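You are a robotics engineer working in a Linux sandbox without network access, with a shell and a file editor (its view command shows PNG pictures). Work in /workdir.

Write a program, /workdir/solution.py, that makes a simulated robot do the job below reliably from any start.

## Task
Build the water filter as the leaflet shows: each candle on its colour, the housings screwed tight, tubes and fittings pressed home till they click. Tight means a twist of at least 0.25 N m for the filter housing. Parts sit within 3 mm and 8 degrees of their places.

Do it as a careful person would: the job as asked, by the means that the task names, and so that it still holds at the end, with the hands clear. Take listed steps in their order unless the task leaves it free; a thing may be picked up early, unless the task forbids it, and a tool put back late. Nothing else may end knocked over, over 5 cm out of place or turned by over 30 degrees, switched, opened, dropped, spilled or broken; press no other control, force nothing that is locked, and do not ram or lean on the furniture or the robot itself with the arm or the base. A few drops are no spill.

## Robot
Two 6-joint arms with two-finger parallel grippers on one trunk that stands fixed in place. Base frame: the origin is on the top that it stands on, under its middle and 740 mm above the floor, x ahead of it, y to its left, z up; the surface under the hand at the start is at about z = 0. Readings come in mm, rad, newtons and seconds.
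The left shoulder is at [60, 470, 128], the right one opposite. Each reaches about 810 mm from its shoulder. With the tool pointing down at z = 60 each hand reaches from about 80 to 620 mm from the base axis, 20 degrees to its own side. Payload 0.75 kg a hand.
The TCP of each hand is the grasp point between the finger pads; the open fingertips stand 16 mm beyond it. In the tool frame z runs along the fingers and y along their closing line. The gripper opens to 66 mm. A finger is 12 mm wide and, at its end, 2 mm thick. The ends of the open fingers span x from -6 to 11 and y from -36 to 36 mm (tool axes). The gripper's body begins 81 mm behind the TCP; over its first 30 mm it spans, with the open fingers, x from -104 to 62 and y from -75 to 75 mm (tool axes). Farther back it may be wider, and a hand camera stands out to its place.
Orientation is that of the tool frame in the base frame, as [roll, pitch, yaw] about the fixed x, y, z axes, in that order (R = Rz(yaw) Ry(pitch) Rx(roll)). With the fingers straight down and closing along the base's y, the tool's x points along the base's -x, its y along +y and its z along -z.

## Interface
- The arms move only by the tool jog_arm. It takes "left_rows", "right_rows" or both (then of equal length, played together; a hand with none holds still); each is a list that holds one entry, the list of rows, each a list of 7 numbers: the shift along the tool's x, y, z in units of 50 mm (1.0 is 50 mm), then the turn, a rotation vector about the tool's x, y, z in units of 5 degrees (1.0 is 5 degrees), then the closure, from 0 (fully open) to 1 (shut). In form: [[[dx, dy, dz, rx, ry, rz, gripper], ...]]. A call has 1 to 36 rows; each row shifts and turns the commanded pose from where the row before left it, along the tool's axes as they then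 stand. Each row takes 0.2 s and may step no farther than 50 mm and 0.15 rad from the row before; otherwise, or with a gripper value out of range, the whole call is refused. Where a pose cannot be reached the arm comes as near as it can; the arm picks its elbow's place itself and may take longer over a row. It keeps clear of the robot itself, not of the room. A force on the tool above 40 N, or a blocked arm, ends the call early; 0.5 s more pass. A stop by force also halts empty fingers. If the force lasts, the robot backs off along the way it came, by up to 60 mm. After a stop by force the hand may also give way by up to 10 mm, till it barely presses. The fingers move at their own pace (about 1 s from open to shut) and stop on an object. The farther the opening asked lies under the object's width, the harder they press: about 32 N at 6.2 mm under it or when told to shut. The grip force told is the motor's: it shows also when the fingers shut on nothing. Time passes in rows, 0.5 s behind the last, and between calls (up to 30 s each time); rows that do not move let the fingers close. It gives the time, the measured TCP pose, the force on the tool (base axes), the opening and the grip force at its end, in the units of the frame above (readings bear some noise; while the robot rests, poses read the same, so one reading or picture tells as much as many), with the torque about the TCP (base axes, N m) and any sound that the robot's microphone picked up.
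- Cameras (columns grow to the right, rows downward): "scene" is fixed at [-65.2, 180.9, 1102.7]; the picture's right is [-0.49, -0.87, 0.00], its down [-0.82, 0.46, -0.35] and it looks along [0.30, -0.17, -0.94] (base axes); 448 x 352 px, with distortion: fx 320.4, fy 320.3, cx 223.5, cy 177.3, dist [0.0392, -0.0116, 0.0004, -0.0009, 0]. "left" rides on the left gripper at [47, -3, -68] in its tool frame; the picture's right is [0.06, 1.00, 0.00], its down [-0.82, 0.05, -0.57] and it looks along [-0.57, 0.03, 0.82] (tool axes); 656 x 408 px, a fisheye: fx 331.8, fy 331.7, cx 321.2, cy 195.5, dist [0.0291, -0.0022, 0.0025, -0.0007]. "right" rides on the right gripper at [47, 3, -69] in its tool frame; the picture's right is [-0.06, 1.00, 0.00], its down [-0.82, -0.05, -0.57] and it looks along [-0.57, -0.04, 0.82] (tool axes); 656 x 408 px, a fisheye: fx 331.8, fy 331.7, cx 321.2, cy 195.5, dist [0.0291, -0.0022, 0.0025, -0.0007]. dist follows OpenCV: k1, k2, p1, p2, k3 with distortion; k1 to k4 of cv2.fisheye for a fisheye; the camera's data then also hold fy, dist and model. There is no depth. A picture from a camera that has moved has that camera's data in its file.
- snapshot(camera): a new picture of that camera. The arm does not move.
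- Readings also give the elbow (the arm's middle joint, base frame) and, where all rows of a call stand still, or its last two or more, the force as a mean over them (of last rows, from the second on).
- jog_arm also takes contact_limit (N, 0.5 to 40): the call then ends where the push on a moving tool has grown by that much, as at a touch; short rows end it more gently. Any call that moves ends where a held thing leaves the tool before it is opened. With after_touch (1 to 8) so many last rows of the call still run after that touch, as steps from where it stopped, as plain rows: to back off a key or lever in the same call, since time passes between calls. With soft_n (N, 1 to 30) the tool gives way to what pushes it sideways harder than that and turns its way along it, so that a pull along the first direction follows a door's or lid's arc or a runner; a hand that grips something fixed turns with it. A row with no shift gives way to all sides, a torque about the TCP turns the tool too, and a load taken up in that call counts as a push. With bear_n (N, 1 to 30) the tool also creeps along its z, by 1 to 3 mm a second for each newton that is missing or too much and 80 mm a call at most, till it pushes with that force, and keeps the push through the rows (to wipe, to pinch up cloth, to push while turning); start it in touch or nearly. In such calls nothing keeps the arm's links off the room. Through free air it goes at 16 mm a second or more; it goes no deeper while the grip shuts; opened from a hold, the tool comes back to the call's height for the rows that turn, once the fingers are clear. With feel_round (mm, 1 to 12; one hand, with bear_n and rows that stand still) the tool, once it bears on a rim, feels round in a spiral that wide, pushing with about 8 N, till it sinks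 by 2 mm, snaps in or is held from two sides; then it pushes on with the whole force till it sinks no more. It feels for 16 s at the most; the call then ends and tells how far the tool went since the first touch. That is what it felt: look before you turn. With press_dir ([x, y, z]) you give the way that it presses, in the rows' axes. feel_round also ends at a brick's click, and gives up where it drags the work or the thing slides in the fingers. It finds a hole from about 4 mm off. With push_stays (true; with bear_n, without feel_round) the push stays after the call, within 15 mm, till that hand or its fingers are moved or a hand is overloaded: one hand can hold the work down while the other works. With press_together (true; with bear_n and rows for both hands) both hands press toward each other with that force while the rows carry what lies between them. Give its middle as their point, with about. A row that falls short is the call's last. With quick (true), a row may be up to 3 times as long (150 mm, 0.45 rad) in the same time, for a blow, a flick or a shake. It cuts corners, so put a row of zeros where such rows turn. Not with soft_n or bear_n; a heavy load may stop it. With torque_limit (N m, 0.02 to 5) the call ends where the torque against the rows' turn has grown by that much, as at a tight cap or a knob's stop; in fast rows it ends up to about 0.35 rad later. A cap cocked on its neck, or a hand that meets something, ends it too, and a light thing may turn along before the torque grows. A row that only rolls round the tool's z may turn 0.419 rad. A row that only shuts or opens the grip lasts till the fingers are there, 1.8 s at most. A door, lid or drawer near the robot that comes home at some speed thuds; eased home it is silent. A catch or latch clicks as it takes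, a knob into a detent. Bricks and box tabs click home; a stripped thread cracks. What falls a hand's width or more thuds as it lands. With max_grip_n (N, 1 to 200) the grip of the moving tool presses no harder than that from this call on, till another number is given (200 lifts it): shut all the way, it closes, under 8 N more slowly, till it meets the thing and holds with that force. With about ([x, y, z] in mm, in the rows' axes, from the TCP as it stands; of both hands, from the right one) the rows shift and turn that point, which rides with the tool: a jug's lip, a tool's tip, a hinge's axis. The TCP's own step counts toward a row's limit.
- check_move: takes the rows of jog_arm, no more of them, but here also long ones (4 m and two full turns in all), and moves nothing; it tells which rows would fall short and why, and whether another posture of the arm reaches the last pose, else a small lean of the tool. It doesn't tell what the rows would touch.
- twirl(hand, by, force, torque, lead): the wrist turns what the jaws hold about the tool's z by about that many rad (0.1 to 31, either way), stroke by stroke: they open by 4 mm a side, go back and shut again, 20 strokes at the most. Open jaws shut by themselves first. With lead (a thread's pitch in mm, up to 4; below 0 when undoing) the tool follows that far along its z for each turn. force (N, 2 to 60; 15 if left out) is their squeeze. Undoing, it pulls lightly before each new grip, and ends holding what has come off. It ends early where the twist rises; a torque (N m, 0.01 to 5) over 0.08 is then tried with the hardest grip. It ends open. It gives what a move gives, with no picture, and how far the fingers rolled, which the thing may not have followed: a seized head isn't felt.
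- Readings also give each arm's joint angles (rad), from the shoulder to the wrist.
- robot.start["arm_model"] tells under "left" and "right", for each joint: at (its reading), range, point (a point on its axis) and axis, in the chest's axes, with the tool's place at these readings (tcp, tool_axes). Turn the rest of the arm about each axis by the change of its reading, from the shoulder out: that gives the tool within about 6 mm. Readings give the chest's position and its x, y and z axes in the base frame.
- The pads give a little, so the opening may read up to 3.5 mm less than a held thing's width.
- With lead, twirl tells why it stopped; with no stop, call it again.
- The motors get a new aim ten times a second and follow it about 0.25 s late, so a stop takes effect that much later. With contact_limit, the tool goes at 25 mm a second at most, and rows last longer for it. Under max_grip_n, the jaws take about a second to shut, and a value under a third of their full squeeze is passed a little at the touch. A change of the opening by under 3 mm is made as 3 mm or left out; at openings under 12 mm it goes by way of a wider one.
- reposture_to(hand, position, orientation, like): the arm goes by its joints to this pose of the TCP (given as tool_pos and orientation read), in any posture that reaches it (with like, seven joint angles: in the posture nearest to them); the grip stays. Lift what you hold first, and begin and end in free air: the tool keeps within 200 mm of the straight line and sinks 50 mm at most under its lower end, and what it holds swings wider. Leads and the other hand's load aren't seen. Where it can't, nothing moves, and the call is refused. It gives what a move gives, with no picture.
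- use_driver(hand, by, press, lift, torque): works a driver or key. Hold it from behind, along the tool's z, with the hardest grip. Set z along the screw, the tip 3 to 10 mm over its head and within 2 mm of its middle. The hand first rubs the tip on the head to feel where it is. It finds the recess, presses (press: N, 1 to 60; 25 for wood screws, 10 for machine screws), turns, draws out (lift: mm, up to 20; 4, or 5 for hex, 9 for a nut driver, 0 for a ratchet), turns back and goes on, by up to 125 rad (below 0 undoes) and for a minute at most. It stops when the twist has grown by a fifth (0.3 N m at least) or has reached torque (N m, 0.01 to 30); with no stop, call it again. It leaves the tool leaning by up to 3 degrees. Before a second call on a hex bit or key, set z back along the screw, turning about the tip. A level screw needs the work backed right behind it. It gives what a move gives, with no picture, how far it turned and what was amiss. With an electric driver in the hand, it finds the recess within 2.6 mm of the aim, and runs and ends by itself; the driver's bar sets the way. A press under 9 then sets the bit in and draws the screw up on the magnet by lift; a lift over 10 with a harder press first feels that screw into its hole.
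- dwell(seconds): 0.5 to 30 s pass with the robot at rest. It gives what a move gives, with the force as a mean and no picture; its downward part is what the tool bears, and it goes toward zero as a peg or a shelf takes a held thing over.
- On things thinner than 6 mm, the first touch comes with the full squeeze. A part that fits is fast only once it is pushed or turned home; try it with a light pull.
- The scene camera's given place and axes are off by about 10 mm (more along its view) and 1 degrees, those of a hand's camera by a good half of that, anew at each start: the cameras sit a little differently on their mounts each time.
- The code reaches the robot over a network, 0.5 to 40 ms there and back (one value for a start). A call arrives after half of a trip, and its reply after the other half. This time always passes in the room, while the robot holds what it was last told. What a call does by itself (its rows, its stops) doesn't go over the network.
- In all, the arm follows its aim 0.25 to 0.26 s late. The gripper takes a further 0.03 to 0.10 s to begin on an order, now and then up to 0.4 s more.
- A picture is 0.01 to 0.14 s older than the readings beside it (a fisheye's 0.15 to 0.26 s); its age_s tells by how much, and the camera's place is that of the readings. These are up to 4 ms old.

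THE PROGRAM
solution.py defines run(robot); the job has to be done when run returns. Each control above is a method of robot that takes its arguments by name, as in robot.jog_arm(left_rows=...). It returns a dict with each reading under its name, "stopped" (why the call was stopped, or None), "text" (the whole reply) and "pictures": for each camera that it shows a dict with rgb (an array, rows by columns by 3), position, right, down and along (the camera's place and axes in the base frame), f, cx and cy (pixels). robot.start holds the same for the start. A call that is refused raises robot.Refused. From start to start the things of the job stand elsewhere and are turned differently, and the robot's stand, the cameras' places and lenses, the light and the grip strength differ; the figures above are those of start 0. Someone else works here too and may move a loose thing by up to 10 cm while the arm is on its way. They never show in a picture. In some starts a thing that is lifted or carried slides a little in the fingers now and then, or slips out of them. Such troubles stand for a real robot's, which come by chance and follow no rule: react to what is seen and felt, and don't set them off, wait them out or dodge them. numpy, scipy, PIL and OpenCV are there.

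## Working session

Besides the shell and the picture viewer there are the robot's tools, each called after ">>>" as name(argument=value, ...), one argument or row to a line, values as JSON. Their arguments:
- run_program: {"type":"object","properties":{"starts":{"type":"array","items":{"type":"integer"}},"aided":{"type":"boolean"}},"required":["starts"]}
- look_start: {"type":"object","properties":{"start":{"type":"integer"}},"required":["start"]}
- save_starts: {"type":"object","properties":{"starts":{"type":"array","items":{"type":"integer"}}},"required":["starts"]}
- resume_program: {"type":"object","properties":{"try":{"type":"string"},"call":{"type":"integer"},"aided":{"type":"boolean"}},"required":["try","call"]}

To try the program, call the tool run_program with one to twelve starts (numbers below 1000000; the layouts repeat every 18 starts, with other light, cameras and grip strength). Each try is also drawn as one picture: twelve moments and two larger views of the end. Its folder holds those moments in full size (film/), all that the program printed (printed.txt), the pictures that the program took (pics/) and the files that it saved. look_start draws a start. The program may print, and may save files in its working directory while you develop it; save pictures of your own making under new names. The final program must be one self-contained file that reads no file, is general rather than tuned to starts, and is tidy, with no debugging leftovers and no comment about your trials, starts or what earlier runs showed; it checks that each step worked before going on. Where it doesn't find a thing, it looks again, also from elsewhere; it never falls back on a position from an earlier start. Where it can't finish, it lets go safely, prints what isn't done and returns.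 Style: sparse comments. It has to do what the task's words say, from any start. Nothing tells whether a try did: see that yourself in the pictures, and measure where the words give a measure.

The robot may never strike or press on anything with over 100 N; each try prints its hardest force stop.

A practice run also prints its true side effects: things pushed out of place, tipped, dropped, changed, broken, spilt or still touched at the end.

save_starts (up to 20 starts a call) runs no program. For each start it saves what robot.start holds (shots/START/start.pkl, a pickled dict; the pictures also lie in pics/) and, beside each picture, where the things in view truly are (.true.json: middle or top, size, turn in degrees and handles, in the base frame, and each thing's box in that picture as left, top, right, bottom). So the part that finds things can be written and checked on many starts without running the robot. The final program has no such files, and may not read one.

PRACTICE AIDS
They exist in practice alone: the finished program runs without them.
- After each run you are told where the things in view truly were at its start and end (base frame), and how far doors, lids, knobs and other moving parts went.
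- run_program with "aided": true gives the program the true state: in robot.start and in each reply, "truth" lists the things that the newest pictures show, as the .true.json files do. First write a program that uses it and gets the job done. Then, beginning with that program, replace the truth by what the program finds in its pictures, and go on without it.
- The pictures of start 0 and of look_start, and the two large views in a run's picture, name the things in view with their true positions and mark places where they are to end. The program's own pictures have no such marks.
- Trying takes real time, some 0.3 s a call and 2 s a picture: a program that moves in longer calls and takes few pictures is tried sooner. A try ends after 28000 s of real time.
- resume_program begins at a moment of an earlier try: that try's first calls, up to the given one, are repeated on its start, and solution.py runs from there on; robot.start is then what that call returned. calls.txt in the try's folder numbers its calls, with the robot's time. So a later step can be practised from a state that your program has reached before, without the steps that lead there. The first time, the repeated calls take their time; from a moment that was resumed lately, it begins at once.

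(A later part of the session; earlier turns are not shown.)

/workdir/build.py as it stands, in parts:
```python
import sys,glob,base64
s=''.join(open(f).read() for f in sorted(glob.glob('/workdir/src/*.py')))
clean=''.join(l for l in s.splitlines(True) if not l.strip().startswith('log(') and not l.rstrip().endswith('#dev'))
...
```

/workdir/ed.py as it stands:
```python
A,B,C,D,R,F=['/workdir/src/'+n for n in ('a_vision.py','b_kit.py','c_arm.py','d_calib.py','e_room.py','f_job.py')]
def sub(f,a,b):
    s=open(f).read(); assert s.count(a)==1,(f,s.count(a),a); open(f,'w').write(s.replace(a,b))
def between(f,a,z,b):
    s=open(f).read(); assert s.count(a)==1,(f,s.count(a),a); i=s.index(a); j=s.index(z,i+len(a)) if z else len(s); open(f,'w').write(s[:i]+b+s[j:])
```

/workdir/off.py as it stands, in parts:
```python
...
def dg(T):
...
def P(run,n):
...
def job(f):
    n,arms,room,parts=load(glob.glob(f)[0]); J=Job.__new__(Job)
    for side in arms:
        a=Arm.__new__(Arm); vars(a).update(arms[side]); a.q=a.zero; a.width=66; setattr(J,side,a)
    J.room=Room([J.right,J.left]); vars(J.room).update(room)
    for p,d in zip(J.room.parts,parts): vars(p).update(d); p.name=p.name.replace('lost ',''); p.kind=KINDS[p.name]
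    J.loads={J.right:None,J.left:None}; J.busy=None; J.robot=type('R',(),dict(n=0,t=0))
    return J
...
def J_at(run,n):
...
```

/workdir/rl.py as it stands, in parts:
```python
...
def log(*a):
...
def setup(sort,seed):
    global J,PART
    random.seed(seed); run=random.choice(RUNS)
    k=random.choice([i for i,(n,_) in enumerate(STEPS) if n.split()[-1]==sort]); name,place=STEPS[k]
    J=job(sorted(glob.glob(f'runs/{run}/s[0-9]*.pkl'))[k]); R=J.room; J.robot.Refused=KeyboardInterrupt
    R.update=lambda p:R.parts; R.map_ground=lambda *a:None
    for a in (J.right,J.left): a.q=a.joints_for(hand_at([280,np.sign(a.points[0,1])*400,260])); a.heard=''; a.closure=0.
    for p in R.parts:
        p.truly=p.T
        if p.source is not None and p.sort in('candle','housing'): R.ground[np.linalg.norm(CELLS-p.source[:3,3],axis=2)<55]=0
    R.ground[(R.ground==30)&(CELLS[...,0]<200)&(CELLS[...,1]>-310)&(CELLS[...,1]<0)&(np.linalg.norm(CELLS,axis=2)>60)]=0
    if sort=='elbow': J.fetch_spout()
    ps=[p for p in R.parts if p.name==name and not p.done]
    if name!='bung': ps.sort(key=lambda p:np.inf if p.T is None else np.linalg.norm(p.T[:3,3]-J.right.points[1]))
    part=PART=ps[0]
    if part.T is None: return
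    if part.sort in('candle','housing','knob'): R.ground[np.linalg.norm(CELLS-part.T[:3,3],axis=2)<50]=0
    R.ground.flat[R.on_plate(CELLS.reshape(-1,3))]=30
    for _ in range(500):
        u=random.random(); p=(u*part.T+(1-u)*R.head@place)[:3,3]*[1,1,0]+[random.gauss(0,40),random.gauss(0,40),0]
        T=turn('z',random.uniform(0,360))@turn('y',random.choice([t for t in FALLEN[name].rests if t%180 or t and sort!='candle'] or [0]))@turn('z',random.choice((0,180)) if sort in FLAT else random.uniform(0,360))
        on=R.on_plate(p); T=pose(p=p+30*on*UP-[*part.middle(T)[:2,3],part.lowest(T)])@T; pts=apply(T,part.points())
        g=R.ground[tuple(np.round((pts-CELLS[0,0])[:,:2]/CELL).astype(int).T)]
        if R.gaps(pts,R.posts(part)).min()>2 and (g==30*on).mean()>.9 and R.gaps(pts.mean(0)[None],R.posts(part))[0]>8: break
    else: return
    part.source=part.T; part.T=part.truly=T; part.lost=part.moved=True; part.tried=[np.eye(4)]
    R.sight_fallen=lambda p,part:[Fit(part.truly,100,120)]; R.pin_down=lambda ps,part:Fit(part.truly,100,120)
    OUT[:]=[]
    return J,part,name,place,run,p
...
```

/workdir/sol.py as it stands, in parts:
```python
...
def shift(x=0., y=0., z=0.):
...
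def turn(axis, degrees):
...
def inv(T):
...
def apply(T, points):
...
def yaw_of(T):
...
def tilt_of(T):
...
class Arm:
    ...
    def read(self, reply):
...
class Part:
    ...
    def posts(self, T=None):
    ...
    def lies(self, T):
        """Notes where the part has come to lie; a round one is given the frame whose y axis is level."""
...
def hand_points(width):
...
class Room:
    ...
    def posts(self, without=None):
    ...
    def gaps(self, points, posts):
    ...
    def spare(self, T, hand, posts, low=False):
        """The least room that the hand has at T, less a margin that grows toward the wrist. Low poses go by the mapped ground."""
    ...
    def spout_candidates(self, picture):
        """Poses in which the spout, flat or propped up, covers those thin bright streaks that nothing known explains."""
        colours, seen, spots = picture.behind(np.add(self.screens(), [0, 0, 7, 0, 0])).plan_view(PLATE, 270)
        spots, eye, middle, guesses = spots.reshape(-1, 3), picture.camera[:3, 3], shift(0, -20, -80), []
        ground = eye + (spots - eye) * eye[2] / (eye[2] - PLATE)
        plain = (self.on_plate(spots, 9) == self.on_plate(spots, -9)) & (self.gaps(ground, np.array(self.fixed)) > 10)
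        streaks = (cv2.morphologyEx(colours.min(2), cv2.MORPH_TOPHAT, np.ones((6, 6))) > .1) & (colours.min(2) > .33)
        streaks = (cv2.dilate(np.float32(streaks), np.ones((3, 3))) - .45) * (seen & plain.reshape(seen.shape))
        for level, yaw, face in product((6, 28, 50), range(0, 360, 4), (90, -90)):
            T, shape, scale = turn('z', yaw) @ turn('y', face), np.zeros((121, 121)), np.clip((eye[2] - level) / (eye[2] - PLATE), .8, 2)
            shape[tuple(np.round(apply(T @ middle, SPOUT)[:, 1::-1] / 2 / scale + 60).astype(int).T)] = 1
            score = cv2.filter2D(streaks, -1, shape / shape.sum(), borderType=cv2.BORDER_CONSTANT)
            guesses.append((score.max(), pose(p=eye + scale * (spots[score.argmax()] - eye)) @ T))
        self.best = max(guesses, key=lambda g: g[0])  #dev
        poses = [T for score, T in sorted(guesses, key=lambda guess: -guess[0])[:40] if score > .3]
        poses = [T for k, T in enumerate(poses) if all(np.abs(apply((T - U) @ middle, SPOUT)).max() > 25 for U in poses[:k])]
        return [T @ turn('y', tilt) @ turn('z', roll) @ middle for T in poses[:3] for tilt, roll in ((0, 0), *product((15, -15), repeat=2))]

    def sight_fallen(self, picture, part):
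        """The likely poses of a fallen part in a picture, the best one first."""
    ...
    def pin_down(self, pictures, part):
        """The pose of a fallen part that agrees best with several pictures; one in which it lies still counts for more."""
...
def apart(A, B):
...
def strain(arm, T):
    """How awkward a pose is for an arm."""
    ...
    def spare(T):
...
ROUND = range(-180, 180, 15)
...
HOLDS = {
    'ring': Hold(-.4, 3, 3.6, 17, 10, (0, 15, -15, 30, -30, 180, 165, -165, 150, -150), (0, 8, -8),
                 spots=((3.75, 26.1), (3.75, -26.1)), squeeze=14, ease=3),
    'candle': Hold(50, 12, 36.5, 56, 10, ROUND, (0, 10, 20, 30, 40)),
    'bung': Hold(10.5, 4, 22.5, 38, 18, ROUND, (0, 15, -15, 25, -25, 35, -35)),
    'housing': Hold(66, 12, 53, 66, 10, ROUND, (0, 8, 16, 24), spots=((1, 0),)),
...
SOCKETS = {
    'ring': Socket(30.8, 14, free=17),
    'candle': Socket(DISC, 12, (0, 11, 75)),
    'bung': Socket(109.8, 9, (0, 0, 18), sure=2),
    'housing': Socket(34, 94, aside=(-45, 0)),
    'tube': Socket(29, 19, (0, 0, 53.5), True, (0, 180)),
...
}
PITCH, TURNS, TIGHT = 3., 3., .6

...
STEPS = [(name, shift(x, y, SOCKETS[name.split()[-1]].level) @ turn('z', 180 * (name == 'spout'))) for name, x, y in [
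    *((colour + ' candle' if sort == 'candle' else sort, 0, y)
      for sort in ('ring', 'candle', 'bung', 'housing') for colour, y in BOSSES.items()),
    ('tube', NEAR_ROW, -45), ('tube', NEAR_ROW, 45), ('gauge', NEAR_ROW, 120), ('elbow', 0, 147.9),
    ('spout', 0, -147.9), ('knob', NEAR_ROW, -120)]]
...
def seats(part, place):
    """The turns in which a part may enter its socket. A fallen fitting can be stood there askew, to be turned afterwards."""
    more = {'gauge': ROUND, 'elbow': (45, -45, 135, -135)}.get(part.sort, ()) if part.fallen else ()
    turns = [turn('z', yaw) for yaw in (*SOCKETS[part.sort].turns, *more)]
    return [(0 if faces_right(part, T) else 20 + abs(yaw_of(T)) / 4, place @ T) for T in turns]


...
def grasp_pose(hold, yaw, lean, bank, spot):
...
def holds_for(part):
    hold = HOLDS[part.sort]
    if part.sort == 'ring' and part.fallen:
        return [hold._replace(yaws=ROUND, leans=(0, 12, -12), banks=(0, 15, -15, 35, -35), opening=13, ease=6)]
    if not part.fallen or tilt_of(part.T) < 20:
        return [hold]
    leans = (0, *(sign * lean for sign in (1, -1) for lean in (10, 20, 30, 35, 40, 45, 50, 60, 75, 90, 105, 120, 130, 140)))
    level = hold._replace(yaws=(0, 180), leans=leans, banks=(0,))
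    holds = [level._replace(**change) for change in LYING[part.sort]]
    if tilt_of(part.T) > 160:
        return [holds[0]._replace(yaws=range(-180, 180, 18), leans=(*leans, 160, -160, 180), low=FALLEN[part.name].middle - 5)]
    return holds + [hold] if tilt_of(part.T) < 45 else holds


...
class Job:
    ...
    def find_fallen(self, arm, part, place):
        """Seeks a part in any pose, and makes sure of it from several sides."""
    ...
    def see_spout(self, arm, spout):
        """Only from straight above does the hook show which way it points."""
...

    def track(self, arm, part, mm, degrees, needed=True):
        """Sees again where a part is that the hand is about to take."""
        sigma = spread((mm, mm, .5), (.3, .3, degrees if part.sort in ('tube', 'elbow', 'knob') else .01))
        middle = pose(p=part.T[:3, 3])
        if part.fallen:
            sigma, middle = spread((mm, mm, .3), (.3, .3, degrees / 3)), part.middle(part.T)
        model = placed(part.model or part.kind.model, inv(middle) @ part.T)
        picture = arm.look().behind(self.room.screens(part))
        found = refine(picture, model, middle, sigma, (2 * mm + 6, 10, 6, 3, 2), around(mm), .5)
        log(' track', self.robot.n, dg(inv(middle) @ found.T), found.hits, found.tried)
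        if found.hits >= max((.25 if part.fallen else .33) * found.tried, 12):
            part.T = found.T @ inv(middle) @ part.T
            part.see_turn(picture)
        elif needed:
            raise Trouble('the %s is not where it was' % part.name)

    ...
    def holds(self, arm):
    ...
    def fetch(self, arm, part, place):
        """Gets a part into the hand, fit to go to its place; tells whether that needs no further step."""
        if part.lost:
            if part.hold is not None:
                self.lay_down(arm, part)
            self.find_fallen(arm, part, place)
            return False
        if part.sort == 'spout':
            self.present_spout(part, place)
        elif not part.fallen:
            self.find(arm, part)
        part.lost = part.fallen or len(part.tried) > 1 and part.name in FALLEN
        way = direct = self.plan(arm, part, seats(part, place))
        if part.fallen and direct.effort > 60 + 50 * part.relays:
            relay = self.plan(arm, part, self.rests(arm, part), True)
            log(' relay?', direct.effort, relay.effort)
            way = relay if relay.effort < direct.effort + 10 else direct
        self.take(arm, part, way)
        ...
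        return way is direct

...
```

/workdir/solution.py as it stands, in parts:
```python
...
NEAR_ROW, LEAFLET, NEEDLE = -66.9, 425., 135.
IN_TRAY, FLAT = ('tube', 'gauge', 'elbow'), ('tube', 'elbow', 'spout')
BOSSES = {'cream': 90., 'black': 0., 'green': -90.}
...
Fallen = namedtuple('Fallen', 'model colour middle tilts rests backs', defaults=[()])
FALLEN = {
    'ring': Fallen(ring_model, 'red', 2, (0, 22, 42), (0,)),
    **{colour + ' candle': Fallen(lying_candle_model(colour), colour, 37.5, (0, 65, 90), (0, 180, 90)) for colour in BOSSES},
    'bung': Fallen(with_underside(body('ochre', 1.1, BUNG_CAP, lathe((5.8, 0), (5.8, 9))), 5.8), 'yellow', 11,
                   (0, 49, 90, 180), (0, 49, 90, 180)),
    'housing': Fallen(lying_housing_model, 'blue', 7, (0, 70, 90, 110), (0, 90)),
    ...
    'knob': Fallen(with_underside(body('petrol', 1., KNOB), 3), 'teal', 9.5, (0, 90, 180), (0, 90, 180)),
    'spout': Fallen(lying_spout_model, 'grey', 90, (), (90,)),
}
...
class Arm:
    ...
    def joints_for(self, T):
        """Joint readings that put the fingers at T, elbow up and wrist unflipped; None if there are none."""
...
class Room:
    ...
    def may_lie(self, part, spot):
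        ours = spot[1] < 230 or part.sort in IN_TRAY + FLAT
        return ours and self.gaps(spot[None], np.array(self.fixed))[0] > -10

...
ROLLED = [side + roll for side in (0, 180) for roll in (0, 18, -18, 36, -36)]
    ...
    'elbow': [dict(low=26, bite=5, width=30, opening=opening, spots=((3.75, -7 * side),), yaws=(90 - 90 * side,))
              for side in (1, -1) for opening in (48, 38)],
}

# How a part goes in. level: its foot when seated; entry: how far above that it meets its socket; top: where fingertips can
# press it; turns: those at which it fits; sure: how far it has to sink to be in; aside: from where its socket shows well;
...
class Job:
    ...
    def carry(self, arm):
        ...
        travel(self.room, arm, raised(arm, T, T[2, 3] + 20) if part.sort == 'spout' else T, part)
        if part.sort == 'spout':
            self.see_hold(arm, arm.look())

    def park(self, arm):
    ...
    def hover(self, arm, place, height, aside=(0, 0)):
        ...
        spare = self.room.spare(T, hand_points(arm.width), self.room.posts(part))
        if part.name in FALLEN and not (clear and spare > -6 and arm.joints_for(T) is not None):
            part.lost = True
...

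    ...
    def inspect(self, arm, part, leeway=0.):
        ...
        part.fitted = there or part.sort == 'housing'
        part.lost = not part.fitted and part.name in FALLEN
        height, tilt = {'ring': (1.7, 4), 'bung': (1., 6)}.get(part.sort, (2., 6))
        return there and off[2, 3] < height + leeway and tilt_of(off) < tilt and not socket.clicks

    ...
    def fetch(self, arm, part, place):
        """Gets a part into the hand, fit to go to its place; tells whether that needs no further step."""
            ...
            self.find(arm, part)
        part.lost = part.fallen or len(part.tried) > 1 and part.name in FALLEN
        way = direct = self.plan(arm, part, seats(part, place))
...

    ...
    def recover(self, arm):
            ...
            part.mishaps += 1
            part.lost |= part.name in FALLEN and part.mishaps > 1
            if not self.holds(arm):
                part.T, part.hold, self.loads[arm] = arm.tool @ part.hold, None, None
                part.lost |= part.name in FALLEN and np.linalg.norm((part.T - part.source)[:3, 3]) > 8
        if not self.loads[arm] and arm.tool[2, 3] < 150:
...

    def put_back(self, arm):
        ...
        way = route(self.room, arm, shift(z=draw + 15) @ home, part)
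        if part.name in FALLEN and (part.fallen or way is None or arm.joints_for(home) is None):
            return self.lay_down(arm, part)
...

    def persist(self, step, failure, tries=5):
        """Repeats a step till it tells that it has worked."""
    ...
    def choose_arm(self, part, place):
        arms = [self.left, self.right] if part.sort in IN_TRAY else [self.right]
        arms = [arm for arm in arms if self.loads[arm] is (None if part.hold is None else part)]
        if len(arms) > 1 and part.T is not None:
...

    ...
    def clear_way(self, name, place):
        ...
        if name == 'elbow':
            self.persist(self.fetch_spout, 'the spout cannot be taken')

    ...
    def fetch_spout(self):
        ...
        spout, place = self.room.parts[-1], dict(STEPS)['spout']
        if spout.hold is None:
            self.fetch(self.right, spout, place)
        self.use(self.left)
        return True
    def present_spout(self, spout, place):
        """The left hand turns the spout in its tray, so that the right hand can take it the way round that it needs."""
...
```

```bash
cd /workdir && cat > /tmp/e.py <<'E'
import sys; sys.path.insert(0,'/workdir')
from ed import *
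sub(B,"IN_TRAY, FLAT = ('tube', 'gauge', 'elbow'),","IN_TRAY, FLAT = ('tube', 'gauge', 'elbow', 'spout'),")
sub(B,"Fallen(lying_spout_model, 'grey', 90","Fallen(lying_spout_model, 'wood', 90")
sub(R,"IN_TRAY + FLAT","IN_TRAY")
sub(R,"        self.best = max(guesses, key=lambda g: g[0])  #dev\n","")
sub(F,"""              for side in (1, -1) for opening in (48, 38)],
""","""              for side in (1, -1) for opening in (48, 38)],
    'spout': [dict(opening=opening, yaws=ROLLED, leans=sign * np.array([52, 45, 60, 75, 90, 105, 120]), ease=14)
              for sign in (1, -1) for opening in (30, 21)],
""")
sub(F,"        if part.name in FALLEN and not (clear and","        if not (clear and")
sub(F,"        part.lost = not part.fitted and part.name in FALLEN\n","        part.lost = not part.fitted\n")
sub(F,"""        if part.sort == 'spout':
            self.present_spout(part, place)
        elif not part.fallen:""","""        if part.sort == 'spout' and not part.fallen:
            self.present_spout(part, place)
        elif not part.fallen:""")
sub(F,"len(part.tried) > 1 and part.name in FALLEN","len(part.tried) > 1 + (part.sort == 'spout')")
sub(F,"part.lost |= part.name in FALLEN and part.mishaps > 1","part.lost |= part.mishaps > 1")
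sub(F,"part.lost |= part.name in FALLEN and np.linalg","part.lost |= np.linalg")
sub(F,"if part.name in FALLEN and (part.fallen or way is None or arm.joints_for(home) is None):","if part.fallen or way is None or arm.joints_for(home) is None:")
sub(F,"""        arms = [self.left, self.right] if part.sort in IN_TRAY else [self.right]
        arms = [arm for arm in arms if self.loads""","""        either = part.lost or part.fallen if part.sort == 'spout' else part.sort in IN_TRAY
        arms = [self.left, self.right] if either else [self.right]
        arms = [arm for arm in arms if self.loads""")
sub(F,"self.persist(self.fetch_spout, 'the spout cannot be taken')","self.persist(self.fetch_spout, 'the spout cannot be taken', 20)")
sub(F,"""        if spout.hold is None:
            self.fetch(self.right, spout, place)
""","""        if (spout.lost or spout.hold is None) and not self.fetch(self.choose_arm(spout, place), spout, place):
            return False
""")
E
python3 /tmp/e.py; python3 build.py; grep -n "in FALLEN" solution.py; sed -i "s/    if sort=='elbow': J.fetch_spout()/    if sort=='elbow': J.fetch_spout()\n    if sort=='spout': R.parts[-1].hold=None; J.busy=J.right/" rl.py
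(OMP_NUM_THREADS=1 timeout 550 python3 rl.py spout 0 16 > o1.txt 2>&1 &  OMP_NUM_THREADS=1 timeout 550 python3 rl.py gauge 0 10 > o2.txt 2>&1; wait); cut -c1-260 o1.txt o2.txt
```

```text
spout 0 86 (426,-338) ok 0 1s R52
spout 1 66 (375,-243) FAIL 0 8s dinf/rinf ! cannot be reached
spout 2 62 (409,80) FAIL 5 19s dinf/r79 L79 lay(259,-207 t90) d114/r54 R54 R114 !dly in the fingers
spout 3 69 (438,-9) ok 0 1s R10
spout 4 69 (428,-13) ok 0 1s R10
spout 5 94 (404,-277) FAIL 5 31s dinf/r365 R365 lay(8,-122 t90) d134/r56 R56 lay(235,-259 t90) R117 !dly in the fingers
spout 6 93 (341,-384) ok 1 4s d158/r59 R59 lay(375,-442 t90) R8
spout 7 72 (426,-130) ok 1 4s d71/r60 R60 lay(87,-326 t90) R11
spout 8 69 (420,-149) ok 1 5s d152/r56 R56 lay(235,-251 t90) R18
spout 9 89 (368,-307) ok 1 4s dinf/r214 R214 lay(8,-142 t90) R20
spout 10 93 (352,-384) FAIL 5 19s dinf/r57 R57 lay(375,-165 t90) d112/r58 R58 R112 !dly in the fingers
spout 11 89 (404,-368) ok 1 4s d159/r64 R64 lay(-28,-193 t90) R10
spout 12 90 (394,-303) FAIL 0 8s dinf/rinf ! cannot be reached
spout 13 70 (391,-95) ok 1 4s d128/r69 R69 lay(236,-298 t90) R8
spout 14 65 (328,2) FAIL 5 20s dinf/r120 R120 lay(52,-315 t90) d111/r52 R52 lay(215,-301 t90) R112 !dly in the fingers
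spout 15 68 (396,-95) ok 0 1s R14
Traceback (most recent call last):
  File "/workdir/rl.py", line 71, in <module>
    try: J.install(name,place); r='ok'
         ~~~~~~~~~^^^^^^^^^^^^
  File "/workdir/sol.py", line 2115, in install
    self.persist(lambda: self.attempt(self.choose_arm(part, place), part, place), 'the %s could not be fitted' % name, 20)
    ~~~~~~~~~~~~^^^^^^^^^^^^^^^^^^^^^^^^^^^^^^^^^^^^^^^^^^^^^^^^^^^^^^^^^^^^^^^^^^^^^^^^^^^^^^^^^^^^^^^^^^^^^^^^^^^^^^^^^^
  File "/workdir/rl.py", line 70, in <lambda>
    J,part,name,place,run,p=s; t=time.time(); ps=J.persist; J.persist=lambda a,b,n=5:ps(a,b,min(n,12))
                                                                                     ~~^^^^^^^^^^^^^^^
  File "/workdir/sol.py", line 2090, in persist
    if step():
       ~~~~^^
  File "/workdir/sol.py", line 2115, in <lambda>
    self.persist(lambda: self.attempt(self.choose_arm(part, place), part, place), 'the %s could not be fitted' % name, 20)
                                      ~~~~~~~~~~~~~~~^^^^^^^^^^^^^
  File "/workdir/sol.py", line 2106, in choose_arm
    self.use(arms[0])
    ~~~~~~~~^^^^^^^^^
  File "/workdir/sol.py", line 1506, in use
    self.park(self.busy)
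    ~~~~~~~~~^^^^^^^^^^^
  File "/workdir/sol.py", line 1499, in park
    if self.loads[arm]:
       ~~~~~~~~~~^^^^^
KeyError: None
```

```bash
cd /workdir && sed -i "s/J.busy=None/J.busy=J.right/" off.py && cat > t1.py <<'E'
from rl import *
import rl
for seed in (2,10,14):
    J,part,name,place,run,p=setup('spout',seed); R=J.room; arm=J.right; posts=R.posts(part); hand=hand_points(18)
    print(run,R.head[:2,3],yaw_of(R.head))
    for yaw,lean in ((0,52),(180,-52),(180,52),(198,52),(162,52),(216,52),(144,52),(180,45),(0,-52),(0,-45),(90,50),(-90,50)):
        B=R.head@place@grasp_pose(HOLDS['spout'],yaw,lean,0,(3.75,0)); pts=apply(B,hand); g=R.gaps(pts,posts); k=g.argmin()
        print('  ',yaw,lean,'spare %.0f'%R.spare(B,hand,posts),hand[k],apply(inv(R.head),pts[k]).round(),'strain',[round(strain(arm,T),1) for T in (B,B@shift(z=-40),shift(z=37)@B)])
E
python3 t1.py; OMP_NUM_THREADS=1 timeout 500 python3 rl.py gauge 0 10 | cut -c1-260
```

```text
030_start62 [ 311.05 -191.27] -1.6079474160161291
   0 52 spare -1 [-21.49 -34.   -38.  ] [  20. -114.  127.] strain [np.float64(6.0), np.float64(6.0), np.float64(5.9)]
   180 -52 spare -2 [-113.44  -26.   -125.29] [ 176. -174.   69.] strain [np.float64(0.1), np.float64(0.1), np.float64(0.1)]
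   180 52 spare -2 [-21.49  34.   -38.  ] [ -20. -114.  127.] strain [np.float64(5.0), inf, np.float64(3.7)]
   198 52 spare 9 [-10.01  20.98  -8.  ] [ -10. -129.  100.] strain [inf, inf, inf]
   162 52 spare -11 [-21.49  34.   -38.  ] [  -8. -109.  127.] strain [np.float64(4.6), np.float64(4.1), np.float64(3.9)]
   216 52 spare 14 [-1.2 11.  15. ] [   1. -134.   79.] strain [inf, inf, inf]
   144 52 spare -20 [ -0.75  34.   -38.  ] [  -6. -101.  111.] strain [np.float64(4.5), np.float64(4.2), np.float64(4.0)]
   180 45 spare -5 [-21.49  34.   -38.  ] [ -14. -114.  130.] strain [np.float64(3.5), inf, np.float64(2.5)]
   0 -52 spare 2 [ 16.59 -27.06 -22.  ] [ -15. -121.  108.] strain [np.float64(2.9), inf, np.float64(2.8)]
   0 -45 spare -1 [ 20. -34. -38.] [ -20. -114.  124.] strain [np.float64(2.6), inf, np.float64(2.7)]
   90 50 spare -20 [ 20.   0. -75.] [  0. -75. 120.] strain [np.float64(4.7), np.float64(4.6), np.float64(4.5)]
   -90 50 spare 20 [-1.2  9.  15. ] [  -9. -139.   79.] strain [np.float64(4.8), np.float64(4.5), np.float64(4.3)]
032_start93 [ 276.38 -207.98] -3.0056136511719007
   0 52 spare -2 [-21.49 -34.   -38.  ] [  20. -114.  127.] strain [np.float64(5.7), np.float64(5.7), np.float64(5.6)]
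   180 -52 spare 2 [ 16.59  27.06 -22.  ] [  15. -121.  108.] strain [np.float64(0.2), np.float64(0.2), np.float64(0.2)]
   180 52 spare -2 [-21.49  34.   -38.  ] [ -20. -114.  127.] strain [np.float64(6.3), inf, inf]
   198 52 spare 8 [-10.01  20.98  -8.  ] [ -10. -129.  100.] strain [inf, inf, inf]
   162 52 spare -11 [-21.49  34.   -38.  ] [  -8. -109.  127.] strain [np.float64(4.9), np.float64(4.5), np.float64(4.2)]
   216 52 spare 13 [-1.2 11.  15. ] [   1. -134.   79.] strain [inf, np.float64(20.8), inf]
   144 52 spare -20 [ -0.75  34.   -38.  ] [  -6. -101.  111.] strain [np.float64(4.9), np.float64(4.6), np.float64(4.4)]
   180 45 spare -5 [-21.49  34.   -38.  ] [ -14. -114.  130.] strain [np.float64(4.7), inf, inf]
   0 -52 spare 2 [ 16.59 -27.06 -22.  ] [ -15. -121.  108.] strain [np.float64(3.8), inf, inf]
   0 -45 spare -1 [ 20. -34. -38.] [ -20. -114.  124.] strain [np.float64(3.3), inf, inf]
   90 50 spare -20 [ 20.   0. -75.] [  0. -75. 120.] strain [np.float64(5.3), np.float64(5.2), np.float64(5.1)]
   -90 50 spare 20 [-1.2 -9.  15. ] [   9. -139.   79.] strain [np.float64(4.6), np.float64(4.3), np.float64(4.1)]
030_start65 [ 297.7  -199.17] 0.7818684146096301
   0 52 spare -2 [-21.49 -34.   -38.  ] [  20. -114.  127.] strain [np.float64(5.9), np.float64(5.8), np.float64(5.8)]
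   180 -52 spare 2 [ 16.59  27.06 -22.  ] [  15. -121.  108.] strain [np.float64(0.1), np.float64(0.1), np.float64(0.1)]
   180 52 spare -1 [-21.49  34.   -38.  ] [ -20. -114.  127.] strain [np.float64(5.7), inf, np.float64(4.4)]
   198 52 spare 9 [-10.01  20.98  -8.  ] [ -10. -129.  100.] strain [inf, inf, inf]
   162 52 spare -11 [-21.49  34.   -38.  ] [  -8. -109.  127.] strain [np.float64(4.9), np.float64(4.3), np.float64(4.1)]
   216 52 spare 14 [-1.2 11.  15. ] [   1. -134.   79.] strain [inf, np.float64(14.7), inf]
   144 52 spare -19 [ -0.75  34.   -38.  ] [  -6. -101.  111.] strain [np.float64(4.8), np.float64(4.5), np.float64(4.2)]
   180 45 spare -5 [-21.49  34.   -38.  ] [ -14. -114.  130.] strain [np.float64(4.1), inf, np.float64(2.7)]
   0 -52 spare 3 [ 16.59 -27.06 -22.  ] [ -15. -121.  108.] strain [np.float64(3.6), inf, np.float64(3.6)]
   0 -45 spare -1 [ 20. -34. -38.] [ -20. -114.  124.] strain [np.float64(3.2), inf, np.float64(3.1)]
   90 50 spare -20 [ 20.   0. -75.] [  0. -75. 120.] strain [np.float64(5.0), np.float64(4.9), np.float64(4.7)]
   -90 50 spare 20 [-1.2 -9.  15. ] [   9. -139.   79.] strain [np.float64(4.6), np.float64(4.3), np.float64(4.1)]
gauge 0 86 (217,173) ok 0 10s L31 !se is out of reach L5
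gauge 1 66 (189,-7) ok 0 8s R31 L5
gauge 2 62 (98,-53) ok 0 4s R35
gauge 3 69 (272,23) FAIL 5 37s dinf/r98 L98 lay(136,56 t180) dinf/r296 L296 dinf/r190 L190 lay(128,-56 t180) dinf/r232 R232 dinf/r296 R296 lay(100,-220 t180)
gauge 4 69 (254,2) ok 0 10s R33 R5
gauge 5 94 (334,22) ok 0 6s R38 R5
gauge 6 93 (244,20) ok 0 5s R45 R6
gauge 7 72 (344,53) FAIL 5 36s dinf/r97 L97 lay(120,103 t180) dinf/r142 L142 lay(132,24 t180) dinf/r296 L296 lay(120,103 t180) dinf/r251 L251 lay(124,-108 t180) dinf/r296 R296
gauge 8 69 (268,-43) ok 0 8s L35 R12
gauge 9 89 (288,50) ok 1 17s d62/r54 L54 lay(204,112 t58) L33 R6
```

```bash
cd /workdir && cat > /tmp/e.py <<'E'
import sys; sys.path.insert(0,'/workdir')
from ed import *
sub(F,"""        return [holds[0]._replace(yaws=range(-180, 180, 18), leans=(*leans, 160, -160, 180), low=FALLEN[part.name].middle - 5)]""",
"""        low = min(hold.low, FALLEN[part.name].middle - 5)
        return [holds[0]._replace(yaws=range(-180, 180, 18), leans=(*leans, 160, -160, 180), low=low)]""")
sub(F,"""    more = {'gauge': ROUND, 'elbow': (45, -45, 135, -135)}.get(part.sort, ()) if part.fallen else ()
    turns = [turn('z', yaw) for yaw in (*SOCKETS[part.sort].turns, *more)]""",
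"""    turns = [turn('z', yaw) for yaw in (*SOCKETS[part.sort].turns, *(ASKEW.get(part.sort, ()) if part.fallen else ()))]""")
sub(F,"PITCH, TURNS, TIGHT =","ASKEW = {'gauge': ROUND, 'elbow': (45, -45, 135, -135), 'spout': (45, 70, 90)}\nPITCH, TURNS, TIGHT =")
sub(F,"""    if not part.fallen or tilt_of(part.T) < 20:
        return [hold]
""","""    if part.sort == 'spout' and part.fallen and tilt_of(part.T) < 20:
        return [hold._replace(yaws=ROLLED, leans=leans) for leans in ((42, 49), (-35, -42))]
    if not part.fallen or tilt_of(part.T) < 20:
        return [hold]
""")
E
python3 /tmp/e.py; python3 build.py
(OMP_NUM_THREADS=1 timeout 550 python3 rl.py spout 0 24 > o1.txt 2>&1 &  OMP_NUM_THREADS=1 timeout 550 python3 rl.py gauge 3 16 > o2.txt 2>&1; wait); cut -c1-220 o1.txt o2.txt
```

```text
spout 0 86 (426,-338) ok 0 1s R52
spout 1 66 (375,-243) FAIL 0 9s dinf/rinf ! cannot be reached
spout 2 62 (409,80) FAIL 0 8s R49 R36 R37 R38 R39 R44
spout 3 69 (438,-9) ok 0 1s R10
spout 4 69 (428,-13) ok 0 1s R10
spout 5 94 (404,-277) FAIL 1 10s d392/r365 R365 lay(8,-122 t90) R45 R35 R36 R37 R38
spout 6 93 (341,-384) ok 1 4s d158/r59 R59 lay(375,-442 t90) R8
spout 7 72 (426,-130) ok 1 4s d71/r60 R60 lay(87,-326 t90) R11
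spout 8 69 (420,-149) ok 0 8s R40 R35 R37 R38 R39 R41
spout 9 89 (368,-307) ok 1 4s dinf/r214 R214 lay(8,-142 t90) R20
spout 10 93 (352,-384) FAIL 0 8s R45 R36 R39 R40 R48
spout 11 89 (404,-368) ok 1 4s d159/r64 R64 lay(-28,-193 t90) R10
spout 12 90 (394,-303) FAIL 0 8s dinf/rinf ! cannot be reached
spout 13 70 (391,-95) ok 1 4s d128/r69 R69 lay(236,-298 t90) R8
spout 14 65 (328,2) ok 1 5s dinf/r120 R120 lay(52,-315 t90) R39 R12
spout 15 68 (396,-95) ok 0 1s R14
spout 16 85 (363,-417) ok 0 1s R10
spout 17 91 (401,-280) FAIL 0 9s d191/r234 R191 R35 R36 R37 R38 R39
spout 18 67 (379,-148) FAIL 0 10s dinf/rinf ! cannot be reached
spout 19 96 (254,-301) ok 1 4s dinf/r345 R345 lay(239,-357 t90) R16
spout 20 96 (373,-263) ok 2 8s dinf/r389 R389 lay(135,-113 t90) d127/r62 R62 R127 R33
spout 21 67 (375,-127) ok 0 1s R6
spout 22 66 (377,-113) FAIL 0 8s dinf/rinf ! cannot be reached
spout 23 71 (387,-87) FAIL 0 8s dinf/rinf ! cannot be reached
gauge 3 69 (272,23) ok 3 32s dinf/r93 L93 lay(136,56 t180) dinf/r118 L118 lay(164,56 t90) d268/r60 L60 lay(111,56 t58) L31 R6
gauge 4 69 (254,2) ok 0 9s R33 R5
gauge 5 94 (334,22) ok 0 6s R38 R5
gauge 6 93 (244,20) ok 0 5s R45 R6
gauge 7 72 (344,53) ok 2 18s dinf/r92 L92 lay(120,103 t180) lay(96,120 t90) R34 R7
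gauge 8 69 (268,-43) ok 0 9s L35 R12
gauge 9 89 (288,50) ok 1 17s d62/r54 L54 lay(204,112 t58) L33 R6
gauge 10 93 (234,38) ok 3 26s dinf/r93 L93 lay(448,148 t180) dinf/r117 L117 lay(471,164 t90) d307/r72 L72 lay(456,120 t90) L52 R6
gauge 11 89 (309,16) ok 1 15s d157/r58 R58 lay(80,-233 t58) R30 R5
gauge 12 90 (182,-17) ok 0 8s R32 L4
gauge 13 70 (379,62) ok 3 30s dinf/r93 L93 lay(99,148 t180) dinf/r71 L71 lay(128,148 t90) L38 !y for the left arm lay(119,133 t58) L31 R10
gauge 14 65 (186,-123) ok 2 17s dinf/r93 R93 lay(124,-196 t180) dinf/r109 R109 lay(132,-223 t90) R41 R6
gauge 15 68 (239,180) ok 0 10s L32 !se is out of reach R6
```

```bash
cd /workdir && cat > /tmp/e.py <<'E'
import sys; sys.path.insert(0,'/workdir')
from ed import *
sub(F,"'spout': (45, 70, 90)}","'spout': (-90, -105, 165, 135)}")
sub(F,"return [hold._replace(yaws=ROLLED, leans=leans) for leans in ((42, 49), (-35, -42))]","return [hold._replace(yaws=range(-30, 211, 15))]")
E
python3 /tmp/e.py; python3 build.py
(OMP_NUM_THREADS=1 timeout 550 python3 rl.py spout 0 12 > o1.txt 2>&1 &  OMP_NUM_THREADS=1 timeout 550 python3 rl.py spout 12 24 > o2.txt 2>&1; wait); cut -c1-160 o1.txt o2.txt
cat > t2.py <<'E'
from off import *
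import re
for run in sorted(glob.glob('runs/034_start*')):
    ns=[int(x) for x in re.findall(r'SPOUT AT (\d+)',open(run+'/log.txt').read())]
    if not ns: continue
    run=run[5:]; J=J_at(run,ns[0]); part=J.room.parts[-1]; part.hold=None; part.lost=True; seat=J.room.head@dict(STEPS)['spout']; part.T=seat@shift(1,1,6)
    ps=[P(run,n) for n in ns]; s=run
    for p in ps:
        f=J.room.sight_fallen(p,part); s+=' | %s'%('%.0f t%.0f %d/%d'%(apart(f[0].T,seat),tilt_of(f[0].T),f[0].hits,f[0].tried) if f else '-')
    try:
        b=J.room.pin_down(ps,part); s+='  => %s %d/%d'%(dg(inv(seat)@b.T).round(),b.hits,b.tried)
    except ValueError: s+=' nothing'
    print(s)
E
python3 t2.py
```

```text
spout 0 86 (426,-338) ok 0 1s R52
spout 1 66 (375,-243) FAIL 0 9s dinf/rinf ! cannot be reached
spout 2 62 (409,80) ok 1 7s d67/r67 R67 lay(259,-207 t90) R59 R60 R26
spout 3 69 (438,-9) ok 0 1s R10
spout 4 69 (428,-13) ok 0 1s R10
spout 5 94 (404,-277) FAIL 1 9s dinf/r365 R365 lay(8,-122 t90) R60 R62 R63 R66
spout 6 93 (341,-384) ok 1 4s d67/r59 R59 lay(375,-442 t90) R8
spout 7 72 (426,-130) ok 0 2s R54 R8
spout 8 69 (420,-149) ok 1 5s d61/r56 R56 lay(235,-251 t90) R18
spout 9 89 (368,-307) ok 1 4s dinf/r214 R214 lay(8,-142 t90) R20
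spout 10 93 (352,-384) ok 1 9s d64/r57 R57 lay(375,-165 t90) R61 R62 R29
spout 11 89 (404,-368) ok 1 4s d154/r64 R64 lay(-28,-193 t90) R10
spout 12 90 (394,-303) FAIL 0 8s dinf/rinf ! cannot be reached
spout 13 70 (391,-95) ok 1 4s d128/r69 R69 lay(236,-298 t90) R8
spout 14 65 (328,2) ok 1 7s dinf/r120 R120 lay(52,-315 t90) R60 R59 R26
spout 15 68 (396,-95) ok 0 1s R14
spout 16 85 (363,-417) ok 0 1s R10
spout 17 91 (401,-280) FAIL 1 11s d206/r234 R206 d61/r58 R58 lay(235,-267 t90) R60 R61 R62 R63
spout 18 67 (379,-148) FAIL 0 10s dinf/rinf ! cannot be reached
spout 19 96 (254,-301) ok 1 4s dinf/r345 R345 lay(239,-357 t90) R16
spout 20 96 (373,-263) ok 2 8s dinf/r389 R389 lay(135,-113 t90) d141/r62 R62 R141 R40
spout 21 67 (375,-127) ok 0 1s R6
spout 22 66 (377,-113) FAIL 0 8s dinf/rinf ! cannot be reached
spout 23 71 (387,-87) FAIL 0 7s dinf/rinf ! cannot be reached
034_start111 | - | 41 t79 40/67  => [-2. -2.  3. -1.  1.  6.] 65/180
034_start119 | - | 45 t103 44/72  => [ 5. -1.  2. -1.  0.  0.] 64/179
```

```bash
cd /workdir && cat > /tmp/e.py <<'E'
import sys; sys.path.insert(0,'/workdir')
from ed import *
sub(F,"'spout': (-90, -105, 165, 135)}","'spout': range(-195, -20, 15)}")
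sub(F,'''    def track(self, arm, part, mm''','''    def spout_stands(self, arm, spout, place):
        """Whether a lost spout stands where it was let go of, where it came from, or in its socket."""
        last = spout.T
        for T in (last, spout.source, self.room.head @ place):
            spout.T = T
            if T is not None and tilt_of(T) < 15 and self.see_spout(arm, spout):
                spout.lies(spout.T)
                return True
        spout.T = last
        return False

    def track(self, arm, part, mm''')
sub(F,"""            self.find_fallen(arm, part, place)
            return False""","""            if not (part.sort == 'spout' and self.spout_stands(arm, part, place)):
                self.find_fallen(arm, part, place)
            return False""")
E
python3 /tmp/e.py; python3 build.py
sed -i 's/^OUT=\[\]/OUT=[]\nJob.see_spout=lambda s,a,p: np.abs(p.T-p.truly).max()<3/' rl.py
(OMP_NUM_THREADS=1 timeout 550 python3 rl.py spout 0 12 > o1.txt 2>&1 &  OMP_NUM_THREADS=1 timeout 550 python3 rl.py spout 12 24 > o2.txt 2>&1; wait); cut -c1-160 o1.txt o2.txt; cat smoke.py
```

```text
spout 0 86 (426,-338) ok 0 1s R52
spout 1 66 (375,-243) FAIL 0 9s dinf/rinf ! cannot be reached
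spout 2 62 (409,80) ok 1 7s d90/r67 R67 lay(259,-207 t90) R70 R53 R9
spout 3 69 (438,-9) ok 0 1s R10
spout 4 69 (428,-13) ok 0 1s R10
spout 5 94 (404,-277) ok 1 6s dinf/r365 R365 lay(8,-122 t90) R67 R53 R24
spout 6 93 (341,-384) ok 0 2s R51 R10
spout 7 72 (426,-130) ok 0 2s R38 R10
spout 8 69 (420,-149) ok 1 5s d70/r56 R56 lay(235,-251 t90) R18
spout 9 89 (368,-307) ok 1 4s dinf/r214 R214 lay(8,-142 t90) R20
spout 10 93 (352,-384) ok 1 7s d73/r57 R57 lay(375,-165 t90) R69 R55 R25
spout 11 89 (404,-368) ok 1 4s d138/r64 R64 lay(-28,-193 t90) R10
spout 12 90 (394,-303) FAIL 0 8s dinf/rinf ! cannot be reached
spout 13 70 (391,-95) ok 1 4s d128/r69 R69 lay(236,-298 t90) R8
spout 14 65 (328,2) ok 1 6s dinf/r120 R120 lay(52,-315 t90) R68 R51 R9
spout 15 68 (396,-95) ok 0 1s R14
spout 16 85 (363,-417) ok 0 1s R10
spout 17 91 (401,-280) ok 0 4s d214/r234 R214 R53 R24
spout 18 67 (379,-148) FAIL 0 10s dinf/rinf ! cannot be reached
spout 19 96 (254,-301) ok 1 4s dinf/r345 R345 lay(239,-357 t90) R16
spout 20 96 (373,-263) ok 2 8s dinf/r389 R389 lay(135,-113 t90) d149/r62 R62 R149 R43
spout 21 67 (375,-127) ok 0 1s R6
spout 22 66 (377,-113) FAIL 0 8s dinf/rinf ! cannot be reached
spout 23 71 (387,-87) FAIL 0 8s dinf/rinf ! cannot be reached
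import sys,random,collections
from off import *
import sol
random.seed(int(sys.argv[1])); BAD=float(sys.argv[2])
J=job('runs/024_start8/s0061.pkl'); R=J.room; calls=collections.Counter()
class Pic:
    n=0; camera=np.eye(4)
    def behind(s,p): return s
def jog(a,rows,**o):
    T=a.chain(a.q)[0]; J.robot.n+=1
    for r in rows:
        assert np.linalg.norm(r[:3])<=1 and (np.linalg.norm(r[3:6])*5<=8.6 or abs(r[5])*5<24) and 0<=r[6]<=1,r
        T=T@from_vec(np.array(r[:6])*spread(50,5))
    q=a.solve(T,getattr(a,'want',a.q)); a.q=a.want=q
    p=J.loads[a]; a.width=max(66*(1-rows[-1][6]),(p.width if not getattr(p,'gone',0) else 0) if p else 53 if sys._getframe(2).f_code.co_name=='screw' else 0)
    a.force=np.zeros(3); a.torque=np.array([0,0,random.random()]); a.reply={'stopped':'x' if 'torque_limit' in o and random.random()<.5 else None,a.side+'_finger_force':0}
    if sys._getframe(1).f_code.co_name=='bear' and random.random()<.15: a.heard+='snap'
    return a.reply
dr=Arm.drive
def drive(a,goals,*x,**k): a.want=goals[-1]; a.slack=0*a.slack; return dr(a,goals,*x,**k)
sol.PLAY=0*sol.PLAY
Arm.jog=jog; Arm.drive=drive; Arm.look=lambda a:Pic(); Arm.may_go=lambda a,T:True
def refine(p,m,T,*a,**k):
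    f=sys._getframe(1).f_code.co_name; calls[f]+=1; m(np.array([60.,20,150]))
    if f=='inspect' and random.random()<.4: T=T@shift(z=5)@turn('x',10)
    return Fit(T,10 if random.random()<BAD else 100,120)
sol.refine=refine; R.update=lambda p:[q for q in R.parts if random.random()>BAD]
sol.log=lambda *a: print(*a,end=' | ') if 'TROUBLE' in a[0] or '===' in a[0] else None
for a in (J.right,J.left): a.q=a.joints_for(hand_at([280,np.sign(a.points[0,1])*400,260])); a.heard=''
J.prepare=lambda:None; J.robot.Refused=KeyboardInterrupt; sol.Job=lambda r:J
for name,place in STEPS[:int(sys.argv[3])]:
    p=next(p for p in R.parts if p.name==name and not p.done); p.done=p.fitted=True; p.place=place; p.T=R.head@place
del sol.STEPS[:int(sys.argv[3])]

tv=sol.travel; dropped=set()
def travel(room,arm,goal,part=None):
    try: tv(room,arm,goal,part)
    except Trouble:
        pickle.dump((arm.side,arm.q,goal,room.parts.index(part) if part else None,[{k:v for k,v in vars(p).items() if k not in('kind','model')} for p in room.parts],arm.width),open('noway%s.pkl'%sys.argv[1],'wb')); raise
    if part and part.name in FALLEN and part not in dropped and random.random()<float(sys.argv[4]):
        dropped.add(part); part.gone=1; T=upright([random.uniform(150,230),random.uniform(-250,60),0],random.uniform(0,360))@turn('y',random.choice(FALLEN[part.name].tilts))
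        part.truly=shift(z=-part.lowest(T))@T; raise Trouble('drop')
sol.travel=travel
lg=Job.let_go
def let_go(s,a): p=s.loads[a]; lg(s,a); p.truly=p.T
Job.let_go=let_go
def sf(p,part): part.gone=0; return [Fit(getattr(part,'truly',part.T),100,120)]
R.sight_fallen=sf; R.pin_down=lambda ps,part: sf(0,part)[0]; R.map_ground=lambda *a:None; R.ground[:]=0; R.ground.flat[R.on_plate(CELLS.reshape(-1,3))]=30; R.ground[CELLS[...,0]>360]=22
sol.log=lambda *a: print(*[round(v) if isinstance(v,float) and v<1e9 else v for v in a[:3]],end=' | ') if a[0] in(' TROUBLE','=====',' relay?',' plan') else None
sol.dg=dg; sol.run(J.robot); print(calls)
```

```bash
cd /workdir && echo "CHANCE=dict(spout=1,gauge=.4)" > exp_spout.py && sed -i 's/n0+260/n0+380/' exp.py && python3 build.py exp.py exp_drop.py exp_spout.py && python3 -c "import ast;ast.parse(open('solution.py').read())" && rm -rf src_038 && cp -r src src_038
```

```text
(no output)
```

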